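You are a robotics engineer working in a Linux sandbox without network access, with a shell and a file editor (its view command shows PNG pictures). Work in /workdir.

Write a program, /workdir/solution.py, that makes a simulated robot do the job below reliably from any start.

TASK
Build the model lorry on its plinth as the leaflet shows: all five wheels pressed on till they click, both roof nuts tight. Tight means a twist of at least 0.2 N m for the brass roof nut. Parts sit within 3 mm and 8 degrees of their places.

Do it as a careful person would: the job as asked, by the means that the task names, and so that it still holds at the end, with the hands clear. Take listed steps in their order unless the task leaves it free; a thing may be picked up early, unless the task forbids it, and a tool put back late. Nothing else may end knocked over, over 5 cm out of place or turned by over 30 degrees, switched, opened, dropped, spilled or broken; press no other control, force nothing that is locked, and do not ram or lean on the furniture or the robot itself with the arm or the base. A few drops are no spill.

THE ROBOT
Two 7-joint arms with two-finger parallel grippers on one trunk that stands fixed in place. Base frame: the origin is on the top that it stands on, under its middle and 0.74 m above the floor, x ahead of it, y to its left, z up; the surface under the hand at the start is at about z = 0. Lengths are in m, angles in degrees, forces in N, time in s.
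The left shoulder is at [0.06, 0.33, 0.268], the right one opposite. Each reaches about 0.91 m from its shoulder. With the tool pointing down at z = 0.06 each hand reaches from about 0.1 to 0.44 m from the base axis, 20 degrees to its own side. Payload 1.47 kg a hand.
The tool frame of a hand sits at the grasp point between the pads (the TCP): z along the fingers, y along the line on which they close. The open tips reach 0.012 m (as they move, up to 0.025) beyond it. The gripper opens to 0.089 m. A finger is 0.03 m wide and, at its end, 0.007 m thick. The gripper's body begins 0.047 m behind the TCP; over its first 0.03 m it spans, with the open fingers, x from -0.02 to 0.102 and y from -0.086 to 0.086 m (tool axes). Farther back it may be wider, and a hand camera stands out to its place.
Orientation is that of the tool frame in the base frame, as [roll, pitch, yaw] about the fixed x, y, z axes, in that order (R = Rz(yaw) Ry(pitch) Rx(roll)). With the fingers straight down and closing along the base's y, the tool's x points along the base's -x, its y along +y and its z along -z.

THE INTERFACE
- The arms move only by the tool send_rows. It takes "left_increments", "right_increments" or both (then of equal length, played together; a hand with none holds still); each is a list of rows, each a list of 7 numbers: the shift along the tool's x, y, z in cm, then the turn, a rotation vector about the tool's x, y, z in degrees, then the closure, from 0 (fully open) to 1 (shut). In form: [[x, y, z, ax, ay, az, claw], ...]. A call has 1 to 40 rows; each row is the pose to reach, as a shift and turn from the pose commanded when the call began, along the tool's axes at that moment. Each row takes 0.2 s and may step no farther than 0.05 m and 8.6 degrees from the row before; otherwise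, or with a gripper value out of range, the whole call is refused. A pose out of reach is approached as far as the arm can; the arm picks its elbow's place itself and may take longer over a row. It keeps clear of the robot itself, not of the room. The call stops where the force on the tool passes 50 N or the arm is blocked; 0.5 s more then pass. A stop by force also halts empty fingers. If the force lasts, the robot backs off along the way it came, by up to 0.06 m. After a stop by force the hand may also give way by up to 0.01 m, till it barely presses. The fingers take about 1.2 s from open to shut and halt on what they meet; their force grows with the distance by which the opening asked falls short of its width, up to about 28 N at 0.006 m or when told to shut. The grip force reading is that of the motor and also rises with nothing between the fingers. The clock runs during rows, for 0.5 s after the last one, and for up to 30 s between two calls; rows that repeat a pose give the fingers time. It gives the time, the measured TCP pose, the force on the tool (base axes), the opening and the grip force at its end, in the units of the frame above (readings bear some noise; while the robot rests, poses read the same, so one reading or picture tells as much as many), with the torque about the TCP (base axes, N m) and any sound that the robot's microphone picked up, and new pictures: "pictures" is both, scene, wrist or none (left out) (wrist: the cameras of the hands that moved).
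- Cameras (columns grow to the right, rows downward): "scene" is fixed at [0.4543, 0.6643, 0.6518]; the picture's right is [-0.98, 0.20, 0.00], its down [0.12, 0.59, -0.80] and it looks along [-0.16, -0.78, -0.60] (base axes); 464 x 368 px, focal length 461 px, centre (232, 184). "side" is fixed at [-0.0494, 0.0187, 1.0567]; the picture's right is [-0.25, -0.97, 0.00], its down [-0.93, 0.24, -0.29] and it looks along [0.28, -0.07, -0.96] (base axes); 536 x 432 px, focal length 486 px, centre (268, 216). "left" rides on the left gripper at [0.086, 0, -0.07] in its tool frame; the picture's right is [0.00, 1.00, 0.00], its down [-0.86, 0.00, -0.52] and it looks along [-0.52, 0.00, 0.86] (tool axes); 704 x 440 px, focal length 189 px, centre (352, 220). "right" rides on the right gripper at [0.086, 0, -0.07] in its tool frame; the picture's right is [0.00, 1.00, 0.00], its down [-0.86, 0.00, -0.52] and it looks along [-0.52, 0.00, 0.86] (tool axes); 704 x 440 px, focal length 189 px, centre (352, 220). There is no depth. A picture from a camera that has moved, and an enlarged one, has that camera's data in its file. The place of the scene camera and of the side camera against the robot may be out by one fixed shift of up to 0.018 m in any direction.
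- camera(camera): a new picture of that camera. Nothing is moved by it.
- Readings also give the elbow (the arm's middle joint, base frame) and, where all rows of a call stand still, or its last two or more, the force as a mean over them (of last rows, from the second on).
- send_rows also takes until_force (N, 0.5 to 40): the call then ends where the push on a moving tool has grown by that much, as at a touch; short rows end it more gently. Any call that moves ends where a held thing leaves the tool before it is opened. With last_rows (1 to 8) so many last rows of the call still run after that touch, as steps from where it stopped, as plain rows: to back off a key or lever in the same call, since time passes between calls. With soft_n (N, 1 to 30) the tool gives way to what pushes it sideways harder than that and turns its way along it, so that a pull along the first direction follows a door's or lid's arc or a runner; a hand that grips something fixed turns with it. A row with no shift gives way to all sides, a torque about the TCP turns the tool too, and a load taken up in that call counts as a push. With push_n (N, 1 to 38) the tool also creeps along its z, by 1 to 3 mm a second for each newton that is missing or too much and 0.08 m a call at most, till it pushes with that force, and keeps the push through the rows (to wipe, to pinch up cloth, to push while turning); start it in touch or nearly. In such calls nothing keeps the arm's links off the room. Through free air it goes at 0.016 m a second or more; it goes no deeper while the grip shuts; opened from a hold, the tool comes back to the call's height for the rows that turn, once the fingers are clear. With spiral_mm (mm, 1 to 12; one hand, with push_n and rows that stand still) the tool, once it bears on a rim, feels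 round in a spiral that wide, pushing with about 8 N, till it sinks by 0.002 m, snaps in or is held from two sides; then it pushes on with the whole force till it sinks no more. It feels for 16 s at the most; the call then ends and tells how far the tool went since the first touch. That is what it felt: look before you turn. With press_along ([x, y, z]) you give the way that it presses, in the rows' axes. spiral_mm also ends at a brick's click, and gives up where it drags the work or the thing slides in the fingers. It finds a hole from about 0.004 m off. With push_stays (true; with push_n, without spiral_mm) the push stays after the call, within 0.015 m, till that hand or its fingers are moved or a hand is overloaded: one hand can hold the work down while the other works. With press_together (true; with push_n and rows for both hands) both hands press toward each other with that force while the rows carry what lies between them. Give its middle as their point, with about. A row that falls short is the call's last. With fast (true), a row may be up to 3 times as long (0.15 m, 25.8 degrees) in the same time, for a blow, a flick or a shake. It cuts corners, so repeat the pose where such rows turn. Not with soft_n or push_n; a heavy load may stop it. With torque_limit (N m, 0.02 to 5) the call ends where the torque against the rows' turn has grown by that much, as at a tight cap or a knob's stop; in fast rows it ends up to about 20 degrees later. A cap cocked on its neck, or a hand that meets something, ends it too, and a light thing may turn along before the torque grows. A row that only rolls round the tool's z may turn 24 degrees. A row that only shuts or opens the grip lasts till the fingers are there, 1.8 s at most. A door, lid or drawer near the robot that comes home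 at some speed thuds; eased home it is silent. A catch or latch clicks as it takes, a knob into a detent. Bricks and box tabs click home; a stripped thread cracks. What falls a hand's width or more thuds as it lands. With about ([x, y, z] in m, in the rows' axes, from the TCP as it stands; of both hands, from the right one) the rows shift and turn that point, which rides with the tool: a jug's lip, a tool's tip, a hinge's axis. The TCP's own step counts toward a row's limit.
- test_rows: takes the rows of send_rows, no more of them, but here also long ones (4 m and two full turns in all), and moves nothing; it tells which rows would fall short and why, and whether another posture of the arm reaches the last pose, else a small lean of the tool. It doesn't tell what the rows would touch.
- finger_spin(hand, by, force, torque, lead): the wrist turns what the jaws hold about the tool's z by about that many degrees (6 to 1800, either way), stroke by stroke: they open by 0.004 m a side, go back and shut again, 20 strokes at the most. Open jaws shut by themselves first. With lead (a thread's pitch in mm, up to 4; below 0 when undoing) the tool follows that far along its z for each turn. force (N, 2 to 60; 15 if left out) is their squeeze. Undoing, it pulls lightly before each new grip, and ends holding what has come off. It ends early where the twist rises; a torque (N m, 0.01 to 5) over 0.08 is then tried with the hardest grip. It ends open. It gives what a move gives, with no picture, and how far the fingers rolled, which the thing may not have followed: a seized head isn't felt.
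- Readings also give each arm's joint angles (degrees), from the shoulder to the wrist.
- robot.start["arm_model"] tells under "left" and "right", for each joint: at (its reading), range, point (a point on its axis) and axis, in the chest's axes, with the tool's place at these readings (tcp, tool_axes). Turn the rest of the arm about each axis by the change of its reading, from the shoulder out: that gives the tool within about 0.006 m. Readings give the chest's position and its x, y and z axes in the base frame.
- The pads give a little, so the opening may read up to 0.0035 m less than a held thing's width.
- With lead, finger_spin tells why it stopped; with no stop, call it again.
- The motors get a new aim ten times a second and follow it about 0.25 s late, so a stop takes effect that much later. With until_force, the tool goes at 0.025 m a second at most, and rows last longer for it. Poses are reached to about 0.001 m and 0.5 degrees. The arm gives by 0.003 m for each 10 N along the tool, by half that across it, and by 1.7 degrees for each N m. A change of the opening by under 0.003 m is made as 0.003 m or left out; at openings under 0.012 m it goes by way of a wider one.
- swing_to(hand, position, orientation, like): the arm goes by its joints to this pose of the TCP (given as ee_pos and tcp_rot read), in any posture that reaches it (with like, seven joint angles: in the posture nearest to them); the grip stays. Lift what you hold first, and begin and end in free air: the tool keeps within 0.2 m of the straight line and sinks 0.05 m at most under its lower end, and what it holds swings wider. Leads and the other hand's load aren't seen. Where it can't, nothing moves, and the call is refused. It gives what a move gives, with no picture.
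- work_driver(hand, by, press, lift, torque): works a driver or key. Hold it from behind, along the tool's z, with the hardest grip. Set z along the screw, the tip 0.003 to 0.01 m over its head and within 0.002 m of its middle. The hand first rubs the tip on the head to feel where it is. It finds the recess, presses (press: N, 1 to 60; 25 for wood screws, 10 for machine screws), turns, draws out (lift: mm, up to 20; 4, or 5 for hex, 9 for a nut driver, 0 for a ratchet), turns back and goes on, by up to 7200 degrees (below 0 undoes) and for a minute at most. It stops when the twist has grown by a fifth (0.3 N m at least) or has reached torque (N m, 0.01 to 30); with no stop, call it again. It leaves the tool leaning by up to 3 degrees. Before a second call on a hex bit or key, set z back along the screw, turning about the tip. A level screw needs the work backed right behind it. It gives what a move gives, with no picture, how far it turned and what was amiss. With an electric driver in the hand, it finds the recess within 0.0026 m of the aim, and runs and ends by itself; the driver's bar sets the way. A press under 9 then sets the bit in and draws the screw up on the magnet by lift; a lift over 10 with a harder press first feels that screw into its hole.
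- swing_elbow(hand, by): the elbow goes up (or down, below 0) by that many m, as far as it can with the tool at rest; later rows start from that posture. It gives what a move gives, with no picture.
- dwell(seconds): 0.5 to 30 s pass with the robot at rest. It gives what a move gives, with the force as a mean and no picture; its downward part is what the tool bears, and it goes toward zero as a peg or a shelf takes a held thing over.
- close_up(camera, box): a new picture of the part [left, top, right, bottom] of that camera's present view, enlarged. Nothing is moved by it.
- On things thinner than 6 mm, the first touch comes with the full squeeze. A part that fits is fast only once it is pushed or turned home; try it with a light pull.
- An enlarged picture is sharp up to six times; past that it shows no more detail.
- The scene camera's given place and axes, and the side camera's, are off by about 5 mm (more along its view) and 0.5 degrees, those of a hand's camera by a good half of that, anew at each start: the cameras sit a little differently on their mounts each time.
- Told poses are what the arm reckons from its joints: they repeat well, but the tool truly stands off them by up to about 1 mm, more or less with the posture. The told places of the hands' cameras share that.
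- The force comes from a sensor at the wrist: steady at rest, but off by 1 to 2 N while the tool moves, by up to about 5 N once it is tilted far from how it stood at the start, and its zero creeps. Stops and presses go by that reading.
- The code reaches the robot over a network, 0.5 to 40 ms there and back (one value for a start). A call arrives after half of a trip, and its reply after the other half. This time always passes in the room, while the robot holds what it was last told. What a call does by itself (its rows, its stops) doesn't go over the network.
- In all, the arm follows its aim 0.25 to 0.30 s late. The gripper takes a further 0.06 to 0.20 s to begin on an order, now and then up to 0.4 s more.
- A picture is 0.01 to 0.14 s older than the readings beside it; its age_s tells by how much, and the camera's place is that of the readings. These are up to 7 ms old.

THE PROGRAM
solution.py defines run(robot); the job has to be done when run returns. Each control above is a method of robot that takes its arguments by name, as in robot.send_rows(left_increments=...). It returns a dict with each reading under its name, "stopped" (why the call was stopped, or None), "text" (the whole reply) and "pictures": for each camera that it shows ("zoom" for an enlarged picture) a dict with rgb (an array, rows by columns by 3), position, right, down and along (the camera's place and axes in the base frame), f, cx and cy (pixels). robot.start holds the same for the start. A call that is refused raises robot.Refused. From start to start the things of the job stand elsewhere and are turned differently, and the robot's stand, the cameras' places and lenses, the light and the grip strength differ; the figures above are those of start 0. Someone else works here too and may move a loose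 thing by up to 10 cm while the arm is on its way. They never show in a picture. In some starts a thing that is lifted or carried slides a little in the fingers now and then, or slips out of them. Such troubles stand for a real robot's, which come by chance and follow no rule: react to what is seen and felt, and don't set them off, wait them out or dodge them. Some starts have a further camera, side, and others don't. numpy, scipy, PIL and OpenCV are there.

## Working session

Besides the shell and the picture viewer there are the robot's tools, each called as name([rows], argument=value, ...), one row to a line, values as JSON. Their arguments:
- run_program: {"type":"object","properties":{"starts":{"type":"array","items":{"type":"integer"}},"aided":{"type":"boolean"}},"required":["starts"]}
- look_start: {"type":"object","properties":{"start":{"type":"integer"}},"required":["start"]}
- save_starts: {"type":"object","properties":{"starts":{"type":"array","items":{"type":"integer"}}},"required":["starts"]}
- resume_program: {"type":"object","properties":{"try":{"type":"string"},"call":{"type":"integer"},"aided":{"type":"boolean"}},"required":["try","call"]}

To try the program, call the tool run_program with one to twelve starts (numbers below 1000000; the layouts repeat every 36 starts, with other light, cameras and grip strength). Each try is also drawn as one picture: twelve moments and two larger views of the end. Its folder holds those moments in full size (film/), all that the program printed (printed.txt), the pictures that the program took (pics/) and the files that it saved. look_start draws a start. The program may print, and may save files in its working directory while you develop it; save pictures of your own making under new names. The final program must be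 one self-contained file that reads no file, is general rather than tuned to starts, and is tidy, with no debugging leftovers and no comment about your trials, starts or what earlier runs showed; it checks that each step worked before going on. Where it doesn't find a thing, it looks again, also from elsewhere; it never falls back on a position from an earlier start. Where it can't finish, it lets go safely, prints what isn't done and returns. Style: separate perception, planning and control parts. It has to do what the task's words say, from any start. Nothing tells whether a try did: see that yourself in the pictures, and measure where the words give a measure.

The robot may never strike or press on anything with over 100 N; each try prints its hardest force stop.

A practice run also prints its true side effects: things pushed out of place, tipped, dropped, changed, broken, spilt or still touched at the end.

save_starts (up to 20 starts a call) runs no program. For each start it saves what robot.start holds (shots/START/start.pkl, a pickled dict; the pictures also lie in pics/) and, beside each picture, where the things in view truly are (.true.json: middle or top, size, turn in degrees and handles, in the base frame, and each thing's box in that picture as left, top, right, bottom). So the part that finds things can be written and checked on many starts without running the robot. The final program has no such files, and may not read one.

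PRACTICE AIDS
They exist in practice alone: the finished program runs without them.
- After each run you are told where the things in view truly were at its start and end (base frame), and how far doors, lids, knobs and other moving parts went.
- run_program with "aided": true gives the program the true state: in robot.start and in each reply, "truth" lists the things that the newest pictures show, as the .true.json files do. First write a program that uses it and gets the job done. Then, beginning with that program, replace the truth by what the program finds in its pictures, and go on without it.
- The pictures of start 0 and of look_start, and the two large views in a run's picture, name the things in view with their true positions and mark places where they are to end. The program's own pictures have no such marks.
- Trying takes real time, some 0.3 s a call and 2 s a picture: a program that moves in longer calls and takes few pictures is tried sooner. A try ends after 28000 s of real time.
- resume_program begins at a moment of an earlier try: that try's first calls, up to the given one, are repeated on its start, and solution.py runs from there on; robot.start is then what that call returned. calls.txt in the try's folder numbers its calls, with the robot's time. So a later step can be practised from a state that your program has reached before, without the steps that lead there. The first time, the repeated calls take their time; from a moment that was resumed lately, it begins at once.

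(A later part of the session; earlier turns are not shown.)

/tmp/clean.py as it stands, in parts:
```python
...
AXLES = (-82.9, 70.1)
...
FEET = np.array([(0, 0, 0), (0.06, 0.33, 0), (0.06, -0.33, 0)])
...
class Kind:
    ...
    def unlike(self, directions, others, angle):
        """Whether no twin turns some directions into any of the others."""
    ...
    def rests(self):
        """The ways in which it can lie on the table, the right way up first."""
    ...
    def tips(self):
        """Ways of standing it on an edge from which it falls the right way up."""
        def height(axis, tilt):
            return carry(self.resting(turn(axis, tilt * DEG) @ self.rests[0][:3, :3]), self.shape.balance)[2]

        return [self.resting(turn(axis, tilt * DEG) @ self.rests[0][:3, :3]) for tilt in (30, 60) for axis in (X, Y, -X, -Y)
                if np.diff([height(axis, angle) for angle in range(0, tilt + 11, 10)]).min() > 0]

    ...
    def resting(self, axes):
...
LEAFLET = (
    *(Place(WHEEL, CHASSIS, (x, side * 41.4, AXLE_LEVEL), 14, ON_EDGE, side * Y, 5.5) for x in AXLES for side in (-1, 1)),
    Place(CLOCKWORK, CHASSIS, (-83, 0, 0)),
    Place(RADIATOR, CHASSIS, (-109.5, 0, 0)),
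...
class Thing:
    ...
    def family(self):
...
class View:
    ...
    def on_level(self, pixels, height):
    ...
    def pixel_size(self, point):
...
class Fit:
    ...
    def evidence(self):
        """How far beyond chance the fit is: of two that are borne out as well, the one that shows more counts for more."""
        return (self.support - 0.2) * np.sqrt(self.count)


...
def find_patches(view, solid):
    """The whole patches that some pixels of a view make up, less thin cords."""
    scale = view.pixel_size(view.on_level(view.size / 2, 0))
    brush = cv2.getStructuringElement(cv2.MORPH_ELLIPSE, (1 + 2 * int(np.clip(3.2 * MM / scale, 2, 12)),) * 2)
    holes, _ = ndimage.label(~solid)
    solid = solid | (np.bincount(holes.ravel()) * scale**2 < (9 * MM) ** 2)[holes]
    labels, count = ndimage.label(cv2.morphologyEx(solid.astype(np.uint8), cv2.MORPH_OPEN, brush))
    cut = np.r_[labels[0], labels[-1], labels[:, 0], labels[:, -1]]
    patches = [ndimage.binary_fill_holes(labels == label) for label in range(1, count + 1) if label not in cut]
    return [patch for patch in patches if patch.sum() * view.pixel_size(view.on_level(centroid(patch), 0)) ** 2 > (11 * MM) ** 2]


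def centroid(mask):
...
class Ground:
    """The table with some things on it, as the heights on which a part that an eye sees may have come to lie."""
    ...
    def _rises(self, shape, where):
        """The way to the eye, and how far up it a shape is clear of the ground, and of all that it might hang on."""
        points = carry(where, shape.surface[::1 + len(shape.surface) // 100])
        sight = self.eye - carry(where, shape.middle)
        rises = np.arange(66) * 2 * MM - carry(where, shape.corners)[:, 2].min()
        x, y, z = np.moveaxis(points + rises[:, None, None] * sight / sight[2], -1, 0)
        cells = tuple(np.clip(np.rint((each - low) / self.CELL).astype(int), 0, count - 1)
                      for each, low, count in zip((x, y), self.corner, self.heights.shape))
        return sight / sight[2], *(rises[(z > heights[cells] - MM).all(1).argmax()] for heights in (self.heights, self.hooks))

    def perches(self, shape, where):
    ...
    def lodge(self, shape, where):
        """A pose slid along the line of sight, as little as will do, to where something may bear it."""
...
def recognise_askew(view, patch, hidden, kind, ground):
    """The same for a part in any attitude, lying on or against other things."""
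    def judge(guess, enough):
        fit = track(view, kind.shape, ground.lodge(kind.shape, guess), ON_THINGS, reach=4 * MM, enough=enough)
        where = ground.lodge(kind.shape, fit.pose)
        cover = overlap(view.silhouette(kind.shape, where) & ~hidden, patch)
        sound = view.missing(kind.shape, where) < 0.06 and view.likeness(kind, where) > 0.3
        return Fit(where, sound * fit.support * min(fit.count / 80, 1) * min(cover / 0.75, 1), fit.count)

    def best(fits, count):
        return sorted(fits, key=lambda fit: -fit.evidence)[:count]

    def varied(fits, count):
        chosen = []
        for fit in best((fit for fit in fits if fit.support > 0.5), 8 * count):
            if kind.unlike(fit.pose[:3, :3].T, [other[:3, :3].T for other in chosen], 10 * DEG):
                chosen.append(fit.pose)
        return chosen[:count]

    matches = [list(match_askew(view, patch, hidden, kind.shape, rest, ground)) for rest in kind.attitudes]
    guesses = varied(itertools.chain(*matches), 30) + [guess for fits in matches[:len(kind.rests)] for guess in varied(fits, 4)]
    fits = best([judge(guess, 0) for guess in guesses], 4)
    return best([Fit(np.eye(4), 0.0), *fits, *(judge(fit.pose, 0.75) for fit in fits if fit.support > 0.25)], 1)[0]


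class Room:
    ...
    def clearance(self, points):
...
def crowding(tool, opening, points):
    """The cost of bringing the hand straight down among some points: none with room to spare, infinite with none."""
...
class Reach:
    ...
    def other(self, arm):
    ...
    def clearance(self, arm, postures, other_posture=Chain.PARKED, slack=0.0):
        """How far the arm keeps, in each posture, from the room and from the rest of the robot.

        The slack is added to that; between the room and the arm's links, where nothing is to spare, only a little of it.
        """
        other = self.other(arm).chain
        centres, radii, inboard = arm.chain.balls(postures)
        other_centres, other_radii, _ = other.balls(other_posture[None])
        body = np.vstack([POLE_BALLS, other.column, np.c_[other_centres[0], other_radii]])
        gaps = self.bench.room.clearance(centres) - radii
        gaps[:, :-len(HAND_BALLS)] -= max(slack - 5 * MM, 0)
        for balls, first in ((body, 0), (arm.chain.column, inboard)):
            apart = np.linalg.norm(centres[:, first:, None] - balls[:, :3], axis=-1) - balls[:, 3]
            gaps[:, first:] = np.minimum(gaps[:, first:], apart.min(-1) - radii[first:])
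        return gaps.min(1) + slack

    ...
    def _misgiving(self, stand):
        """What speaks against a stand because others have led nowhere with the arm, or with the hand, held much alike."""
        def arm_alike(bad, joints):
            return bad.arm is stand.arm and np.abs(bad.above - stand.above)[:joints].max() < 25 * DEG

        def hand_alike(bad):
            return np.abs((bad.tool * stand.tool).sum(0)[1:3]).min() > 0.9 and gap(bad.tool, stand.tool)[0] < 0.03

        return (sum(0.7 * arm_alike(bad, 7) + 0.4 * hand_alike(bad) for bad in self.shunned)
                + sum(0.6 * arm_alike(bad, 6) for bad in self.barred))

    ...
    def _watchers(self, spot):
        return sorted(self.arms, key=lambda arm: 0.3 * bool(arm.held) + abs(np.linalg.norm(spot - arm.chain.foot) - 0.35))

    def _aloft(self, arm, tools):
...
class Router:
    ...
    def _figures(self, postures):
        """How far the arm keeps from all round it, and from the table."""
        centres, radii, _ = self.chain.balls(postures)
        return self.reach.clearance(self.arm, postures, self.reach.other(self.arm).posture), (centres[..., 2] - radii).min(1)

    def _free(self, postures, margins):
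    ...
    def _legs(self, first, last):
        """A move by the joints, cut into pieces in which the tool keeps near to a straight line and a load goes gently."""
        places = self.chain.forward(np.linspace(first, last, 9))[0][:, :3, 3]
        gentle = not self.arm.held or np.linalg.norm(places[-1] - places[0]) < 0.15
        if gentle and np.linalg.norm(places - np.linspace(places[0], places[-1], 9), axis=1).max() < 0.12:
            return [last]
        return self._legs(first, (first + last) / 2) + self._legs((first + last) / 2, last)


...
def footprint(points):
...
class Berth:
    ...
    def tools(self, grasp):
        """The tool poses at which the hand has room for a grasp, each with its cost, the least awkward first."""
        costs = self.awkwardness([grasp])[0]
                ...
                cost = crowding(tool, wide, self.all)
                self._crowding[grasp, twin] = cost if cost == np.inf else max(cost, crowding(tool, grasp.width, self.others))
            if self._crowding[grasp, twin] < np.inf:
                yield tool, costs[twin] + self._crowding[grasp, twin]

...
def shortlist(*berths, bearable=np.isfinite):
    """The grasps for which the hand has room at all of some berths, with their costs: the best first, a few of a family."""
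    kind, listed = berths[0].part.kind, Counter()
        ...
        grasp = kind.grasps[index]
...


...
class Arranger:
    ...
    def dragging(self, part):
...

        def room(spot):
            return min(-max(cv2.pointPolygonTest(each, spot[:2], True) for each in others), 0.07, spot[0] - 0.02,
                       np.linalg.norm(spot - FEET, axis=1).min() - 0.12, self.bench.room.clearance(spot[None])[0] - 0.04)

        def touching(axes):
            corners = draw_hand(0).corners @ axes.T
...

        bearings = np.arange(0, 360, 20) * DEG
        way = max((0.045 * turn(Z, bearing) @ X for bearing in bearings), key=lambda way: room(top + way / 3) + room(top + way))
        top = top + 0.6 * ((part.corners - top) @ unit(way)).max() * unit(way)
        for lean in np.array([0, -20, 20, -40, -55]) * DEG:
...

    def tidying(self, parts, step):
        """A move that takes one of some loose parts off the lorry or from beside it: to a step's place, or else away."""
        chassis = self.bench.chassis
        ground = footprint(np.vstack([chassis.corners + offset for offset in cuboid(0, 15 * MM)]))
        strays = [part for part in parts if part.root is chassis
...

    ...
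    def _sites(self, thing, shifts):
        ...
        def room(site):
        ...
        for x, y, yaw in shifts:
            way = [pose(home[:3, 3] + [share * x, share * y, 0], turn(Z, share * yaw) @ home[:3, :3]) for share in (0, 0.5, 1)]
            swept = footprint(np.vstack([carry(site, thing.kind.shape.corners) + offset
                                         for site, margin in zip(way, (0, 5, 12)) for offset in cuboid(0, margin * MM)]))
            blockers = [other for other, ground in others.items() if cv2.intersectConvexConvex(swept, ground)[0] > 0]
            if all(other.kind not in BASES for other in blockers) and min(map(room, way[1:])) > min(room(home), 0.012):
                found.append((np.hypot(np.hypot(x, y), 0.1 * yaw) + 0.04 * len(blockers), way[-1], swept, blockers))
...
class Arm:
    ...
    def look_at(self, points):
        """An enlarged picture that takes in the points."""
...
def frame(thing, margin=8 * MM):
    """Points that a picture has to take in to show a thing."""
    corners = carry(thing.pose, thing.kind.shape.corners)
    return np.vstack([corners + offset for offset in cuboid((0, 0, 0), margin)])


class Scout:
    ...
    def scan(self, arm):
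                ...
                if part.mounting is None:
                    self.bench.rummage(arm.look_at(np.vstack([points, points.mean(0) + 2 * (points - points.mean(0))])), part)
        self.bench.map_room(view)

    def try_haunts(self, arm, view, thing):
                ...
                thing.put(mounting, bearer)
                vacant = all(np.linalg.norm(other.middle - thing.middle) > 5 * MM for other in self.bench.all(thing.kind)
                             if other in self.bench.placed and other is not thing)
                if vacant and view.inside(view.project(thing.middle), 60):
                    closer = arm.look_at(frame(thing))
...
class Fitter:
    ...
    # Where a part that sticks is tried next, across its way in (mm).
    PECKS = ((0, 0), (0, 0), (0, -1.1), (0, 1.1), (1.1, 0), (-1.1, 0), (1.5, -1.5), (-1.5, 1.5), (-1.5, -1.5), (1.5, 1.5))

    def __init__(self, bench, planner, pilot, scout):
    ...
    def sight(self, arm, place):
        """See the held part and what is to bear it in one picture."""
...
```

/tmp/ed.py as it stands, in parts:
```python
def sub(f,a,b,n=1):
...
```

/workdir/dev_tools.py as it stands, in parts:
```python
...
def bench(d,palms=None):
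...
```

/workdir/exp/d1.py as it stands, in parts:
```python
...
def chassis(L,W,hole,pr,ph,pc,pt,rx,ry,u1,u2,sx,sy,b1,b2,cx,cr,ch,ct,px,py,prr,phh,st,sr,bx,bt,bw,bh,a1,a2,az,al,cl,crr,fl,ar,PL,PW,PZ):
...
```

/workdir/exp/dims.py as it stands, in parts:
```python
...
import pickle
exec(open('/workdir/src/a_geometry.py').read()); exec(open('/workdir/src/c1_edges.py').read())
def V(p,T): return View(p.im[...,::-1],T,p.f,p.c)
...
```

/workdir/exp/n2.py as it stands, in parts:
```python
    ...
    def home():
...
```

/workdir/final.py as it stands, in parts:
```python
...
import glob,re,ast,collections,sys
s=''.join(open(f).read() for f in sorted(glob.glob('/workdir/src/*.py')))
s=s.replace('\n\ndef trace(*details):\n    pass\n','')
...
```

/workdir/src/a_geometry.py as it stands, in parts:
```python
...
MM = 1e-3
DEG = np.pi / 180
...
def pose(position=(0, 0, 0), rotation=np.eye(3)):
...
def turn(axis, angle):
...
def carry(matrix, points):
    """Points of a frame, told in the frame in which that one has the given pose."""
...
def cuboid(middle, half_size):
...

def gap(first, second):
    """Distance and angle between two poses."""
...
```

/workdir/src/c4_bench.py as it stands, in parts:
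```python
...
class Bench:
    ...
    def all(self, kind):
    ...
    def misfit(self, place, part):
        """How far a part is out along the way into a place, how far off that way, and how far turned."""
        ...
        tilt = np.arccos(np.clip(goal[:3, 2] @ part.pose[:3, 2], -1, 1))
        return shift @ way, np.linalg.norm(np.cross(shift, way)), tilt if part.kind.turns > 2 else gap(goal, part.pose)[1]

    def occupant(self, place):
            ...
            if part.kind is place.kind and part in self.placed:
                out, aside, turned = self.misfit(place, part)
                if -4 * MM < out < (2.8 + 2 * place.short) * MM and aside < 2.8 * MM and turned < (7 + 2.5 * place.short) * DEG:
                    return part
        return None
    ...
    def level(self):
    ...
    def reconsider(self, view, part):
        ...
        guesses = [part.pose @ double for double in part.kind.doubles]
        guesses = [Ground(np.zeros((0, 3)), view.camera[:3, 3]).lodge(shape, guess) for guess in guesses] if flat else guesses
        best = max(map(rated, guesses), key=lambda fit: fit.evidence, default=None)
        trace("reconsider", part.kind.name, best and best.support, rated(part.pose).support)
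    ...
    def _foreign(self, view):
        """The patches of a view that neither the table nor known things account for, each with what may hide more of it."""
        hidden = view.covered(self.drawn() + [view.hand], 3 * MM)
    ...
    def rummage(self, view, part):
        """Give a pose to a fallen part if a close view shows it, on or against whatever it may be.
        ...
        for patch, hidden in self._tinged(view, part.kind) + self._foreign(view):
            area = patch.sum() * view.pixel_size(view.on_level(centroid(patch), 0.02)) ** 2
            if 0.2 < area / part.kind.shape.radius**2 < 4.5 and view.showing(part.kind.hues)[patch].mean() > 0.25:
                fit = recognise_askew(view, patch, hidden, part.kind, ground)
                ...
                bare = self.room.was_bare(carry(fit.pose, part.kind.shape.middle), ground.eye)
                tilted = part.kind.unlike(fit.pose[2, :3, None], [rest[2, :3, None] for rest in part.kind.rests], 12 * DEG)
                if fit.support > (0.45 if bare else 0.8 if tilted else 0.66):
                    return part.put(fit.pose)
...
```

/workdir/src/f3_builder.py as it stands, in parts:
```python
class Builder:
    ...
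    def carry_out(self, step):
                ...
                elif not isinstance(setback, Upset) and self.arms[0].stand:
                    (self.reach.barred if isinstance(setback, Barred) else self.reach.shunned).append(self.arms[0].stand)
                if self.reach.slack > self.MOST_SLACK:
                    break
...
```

```bash
cd /workdir; export OMP_NUM_THREADS=1; grep -n "DECK" -B3 -A4 src/b1_shapes.py; cat > /tmp/e5.py <<'E'
import sys; sys.path.insert(0,'/workdir')
from ed import *
sub('b3_kit.py','''        return [self.resting(turn(axis, tilt * DEG) @ self.rests[0][:3, :3]) for tilt in (30, 60) for axis in (X, Y, -X, -Y)
''','''        return [tilted(axis, tilt) for tilt in (30, 60) for axis in (X, Y, -X, -Y)
''')
sub('b3_kit.py','''        def height(axis, tilt):
            return carry(self.resting(turn(axis, tilt * DEG) @ self.rests[0][:3, :3]), self.shape.balance)[2]
''','''        def tilted(axis, tilt):
            return self.resting(turn(axis, tilt * DEG) @ self.rests[0][:3, :3])

        def height(axis, tilt):
            return carry(tilted(axis, tilt), self.shape.balance)[2]
''')
sub('b3_kit.py','side * Y, 5.5) for x in AXLES','side * Y, 5.5)\n      for x in AXLES')
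sub('c1_edges.py','How far beyond chance the fit is: of two that are borne out as well, the one that shows more counts for more.','How far beyond chance the fit is: of two that fit as well, the one that shows more counts for more.')
sub('c2_search.py','''    return [patch for patch in patches if patch.sum() * view.pixel_size(view.on_level(centroid(patch), 0)) ** 2 > (11 * MM) ** 2]
''','''    return [patch for patch in patches if area(view, patch, 0) > (11 * MM) ** 2]


def area(view, patch, level):
    """How large a patch is if it lies at a level."""
    return patch.sum() * view.pixel_size(view.on_level(centroid(patch), level)) ** 2
''')
sub('c4_bench.py','''            area = patch.sum() * view.pixel_size(view.on_level(centroid(patch), 0.02)) ** 2
            if 0.2 < area / part.kind.shape.radius**2 < 4.5 and''','''            size = area(view, patch, 0.02) / part.kind.shape.radius**2
            if 0.2 < size < 4.5 and''')
sub('c2_search.py','''        return sight / sight[2], *(rises[(z > heights[cells] - MM).all(1).argmax()] for heights in (self.heights, self.hooks))
''','''        lowest, highest = (rises[(z > heights[cells] - MM).all(1).argmax()] for heights in (self.heights, self.hooks))
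        return sight / sight[2], lowest, highest
''')
sub('c2_search.py','''    guesses = varied(itertools.chain(*matches), 30) + [guess for fits in matches[:len(kind.rests)] for guess in varied(fits, 4)]
''','''    guesses = varied(itertools.chain(*matches), 30)
    guesses += [guess for fits in matches[:len(kind.rests)] for guess in varied(fits, 4)]
''')
sub('c4_bench.py','''        return shift @ way, np.linalg.norm(np.cross(shift, way)), tilt if part.kind.turns > 2 else gap(goal, part.pose)[1]
''','''        turned = tilt if part.kind.turns > 2 else gap(goal, part.pose)[1]
        return shift @ way, np.linalg.norm(np.cross(shift, way)), turned
''')
sub('c4_bench.py','''                out, aside, turned = self.misfit(place, part)
                if -4 * MM < out < (2.8 + 2 * place.short) * MM and aside < 2.8 * MM and turned < (7 + 2.5 * place.short) * DEG:
''','''                out, aside, turned = np.divide(self.misfit(place, part), (MM, MM, DEG))
                if -4 < out < 2.8 + 2 * place.short and aside < 2.8 and turned < 7 + 2.5 * place.short:
''')
sub('c4_bench.py','''        guesses = [Ground(np.zeros((0, 3)), view.camera[:3, 3]).lodge(shape, guess) for guess in guesses] if flat else guesses
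''','''        if flat:
            guesses = [Ground(np.zeros((0, 3)), view.camera[:3, 3]).lodge(shape, guess) for guess in guesses]
''')
sub('c4_bench.py','The patches of a view that neither the table nor known things account for, each with what may hide more of it.','The patches that neither the table nor known things account for, each with what may hide more of it.')
sub('c4_bench.py','''                tilted = part.kind.unlike(fit.pose[2, :3, None], [rest[2, :3, None] for rest in part.kind.rests], 12 * DEG)
''','''                ups = [rest[2, :3, None] for rest in part.kind.rests]
                tilted = part.kind.unlike(fit.pose[2, :3, None], ups, 12 * DEG)
''')
sub('d2_reach.py',"The slack is added to that; between the room and the arm's links, where nothing is to spare, only a little of it.","The slack is added to that, but only a little of it between the arm's links and the room.")
sub('d2_reach.py','What speaks against a stand because others have led nowhere with the arm, or with the hand, held much alike.','What speaks against a stand because others, with the arm or the hand held alike, have led nowhere.')
sub('d2_reach.py','''        return sorted(self.arms, key=lambda arm: 0.3 * bool(arm.held) + abs(np.linalg.norm(spot - arm.chain.foot) - 0.35))
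''','''        def unfitness(arm):
            return 0.3 * bool(arm.held) + abs(np.linalg.norm(spot - arm.chain.foot) - 0.35)

        return sorted(self.arms, key=unfitness)
''')
sub('d2_reach.py','''        return self.reach.clearance(self.arm, postures, self.reach.other(self.arm).posture), (centres[..., 2] - radii).min(1)
''','''        clearance = self.reach.clearance(self.arm, postures, self.reach.other(self.arm).posture)
        return clearance, (centres[..., 2] - radii).min(1)
''')
sub('d2_reach.py','A move by the joints, cut into pieces in which the tool keeps near to a straight line and a load goes gently.','A move by the joints, in pieces in which the tool keeps near to a straight line and a load goes gently.')
sub('d3_planner.py','''                self._crowding[grasp, twin] = cost if cost == np.inf else max(cost, crowding(tool, grasp.width, self.others))
''','''                if cost < np.inf:
                    cost = max(cost, crowding(tool, grasp.width, self.others))
                self._crowding[grasp, twin] = cost
''')
sub('d3_planner.py','The grasps for which the hand has room at all of some berths, with their costs: the best first, a few of a family.','The grasps that have room at all of some berths, with their costs: the best first, a few of a family.')
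sub('d3_planner.py','''            return min(-max(cv2.pointPolygonTest(each, spot[:2], True) for each in others), 0.07, spot[0] - 0.02,
                       np.linalg.norm(spot - FEET, axis=1).min() - 0.12, self.bench.room.clearance(spot[None])[0] - 0.04)
''','''            return min(-max(cv2.pointPolygonTest(each, spot[:2], True) for each in others),
                       np.linalg.norm(spot - FEET, axis=1).min() - 0.12,
                       self.bench.room.clearance(spot[None])[0] - 0.04, spot[0] - 0.02, 0.07)
''')
sub('d3_planner.py','''        way = max((0.045 * turn(Z, bearing) @ X for bearing in bearings), key=lambda way: room(top + way / 3) + room(top + way))
''','''        ways = [0.045 * turn(Z, bearing) @ X for bearing in bearings]
        way = max(ways, key=lambda way: room(top + way / 3) + room(top + way))
''')
sub('d3_planner.py',"A move that takes one of some loose parts off the lorry or from beside it: to a step's place, or else away.","A move that takes a loose part off the lorry or from beside it: to a step's place, or else away.")
sub('d3_planner.py','''            way = [pose(home[:3, 3] + [share * x, share * y, 0], turn(Z, share * yaw) @ home[:3, :3]) for share in (0, 0.5, 1)]
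            swept = footprint(np.vstack([carry(site, thing.kind.shape.corners) + offset
                                         for site, margin in zip(way, (0, 5, 12)) for offset in cuboid(0, margin * MM)]))
''','''            way = [pose(home[:3, 3] + [share * x, share * y, 0], turn(Z, share * yaw) @ home[:3, :3])
                   for share in (0, 0.5, 1)]
            swept = footprint(np.vstack([padded(carry(site, thing.kind.shape.corners), margin * MM)
                                         for site, margin in zip(way, (0, 5, 12))]))
''')
sub('d3_planner.py','np.vstack([chassis.corners + offset for offset in cuboid(0, 15 * MM)])','padded(chassis.corners, 15 * MM)')
sub('f1_scout.py','''    corners = carry(thing.pose, thing.kind.shape.corners)
    return np.vstack([corners + offset for offset in cuboid((0, 0, 0), margin)])
''','''    return padded(carry(thing.pose, thing.kind.shape.corners), margin)
''')
sub('a_geometry.py','''def gap(first, second):''','''def padded(points, margin):
    """The corners of a cube round each of some points."""
    return np.vstack([points + offset for offset in cuboid(0, margin)])


def gap(first, second):''')
sub('f1_scout.py','''                    self.bench.rummage(arm.look_at(np.vstack([points, points.mean(0) + 2 * (points - points.mean(0))])), part)
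''','''                    self.bench.rummage(arm.look_at(2 * points - points.mean(0)), part)
''')
sub('f1_scout.py','''                vacant = all(np.linalg.norm(other.middle - thing.middle) > 5 * MM for other in self.bench.all(thing.kind)
                             if other in self.bench.placed and other is not thing)
''','''                vacant = all(np.linalg.norm(other.middle - thing.middle) > 5 * MM for other in self.bench.placed
                             if other.kind is thing.kind and other is not thing)
''')
sub('f2_fitter.py','(-1.1, 0), (1.5, -1.5)','(-1.1, 0),\n             (1.5, -1.5)')
sub('f3_builder.py','''                    (self.reach.barred if isinstance(setback, Barred) else self.reach.shunned).append(self.arms[0].stand)
''','''                    failures = self.reach.barred if isinstance(setback, Barred) else self.reach.shunned
                    failures.append(self.arms[0].stand)
''')
E
python /tmp/e5.py; python final.py /tmp/clean.py; grep -n "\barea\b" src/*.py
```

```text
6-# The chassis frame lies in the middle of the deck's top, x toward the tail.
7-
8-PITCH = 12.7
9:DECK = 56 * MM
10-AXLES = (-82.9, 70.1)
11-AXLE_LEVEL = -11
12:DECK_PINS = ((-109.5, -12.7), (-109.5, 12.7), (-94, 0), (-72, 0), (-11, -11), (-11, 11), (45.5, 0), (81.5, 0))
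13-PILLARS = ((-27, -26), (-27, 26))
14-
15-
16-def grid(count):
--
28-    shape.box((-128, 128), (-55, 55), (-56, -42.6), trim=4)
29-    for x, y in itertools.product(grid(18), grid(5)):
30-        shape.ring((x, y, 0), 2.03)
31:    for x, y in DECK_PINS:
32-        shape.rod((x, y, 0), 2, (0, 10), rims=(False, False))
33-    shape.box((-61.35, -59.85), (-25.4, 25.4), (0, 27.7), trim=2)
34-    shape.rod((-44, 0, 0), 3.25, (0, 32))
35-    shape.rod((-44, 0, 0), 2, (32, 40), rims=(False, False))
unused DECK 318
3144 lines; 0 over 120; 0 over 125; longest 120
src/c2_search.py:16:    return [patch for patch in patches if area(view, patch, 0) > (11 * MM) ** 2]
src/c2_search.py:19:def area(view, patch, level):
src/c4_bench.py:257:            size = area(view, patch, 0.02) / part.kind.shape.radius**2
```

```bash
cd /workdir; export OMP_NUM_THREADS=1; sed -i '/^DECK = 56/d' src/b1_shapes.py; ./mk.sh exp/j0.py; (timeout 280 python -m exp.w3 > /tmp/a.txt 2>&1 &) ; timeout 280 python -m exp.feas 040_start312 2>&1 | tail -5 | cut -c1-400; sleep 45; cat /tmp/a.txt; rm -rf src_041; cp -r src src_041
```

```text
040_start312 r SHIFT-whee(27,-27,-0 l15f) <40s> r r^ l45^(3.6) l15 l l l l r l l30^ l60^>slot(5.8) l30^ l l l30>table(3.3) l 82s
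516 False None [ 216.9 -303.1   20.2] [-0.03  1.   -0.01] 8.2s
522 True None [ 212.8 -290.1   19.5] [-0.  1. -0.] 4.2s
540 False None [ 212.6 -289.9   20.4] [ 0.03  1.   -0.01] 6.6s
543 True None [ 213.1 -290.8   19.8] [ 0.    1.   -0.03] 6.1s
584 True None [ 213.1 -290.5   20. ] [-0.01  1.   -0.02] 5.9s
721 True None [ 213.7 -289.7   19.7] [-0.    1.   -0.02] 5.6s
737 True None [ 213.6 -290.4   20.5] [-0.01  1.   -0.02] 5.9s
776 False None [ 213.3 -290.2   19.5] [ 0.    1.   -0.01] 5.2s
(True, 'l15', np.float64(3.9821584441764664), np.float64(0.0762), None, array([269.5906, 105.4094,   3.3   ])) 5.029611110687256
(True, 'l15', np.float64(3.9821584441764664), np.float64(0.0762), None, array([269.5906, 105.4094,   3.3   ])) 0.8199806213378906
(True, 'l15^', np.float64(3.762834652090466), np.float64(0.0762), None, array([269.5906, 105.4094,   3.3   ]))
```

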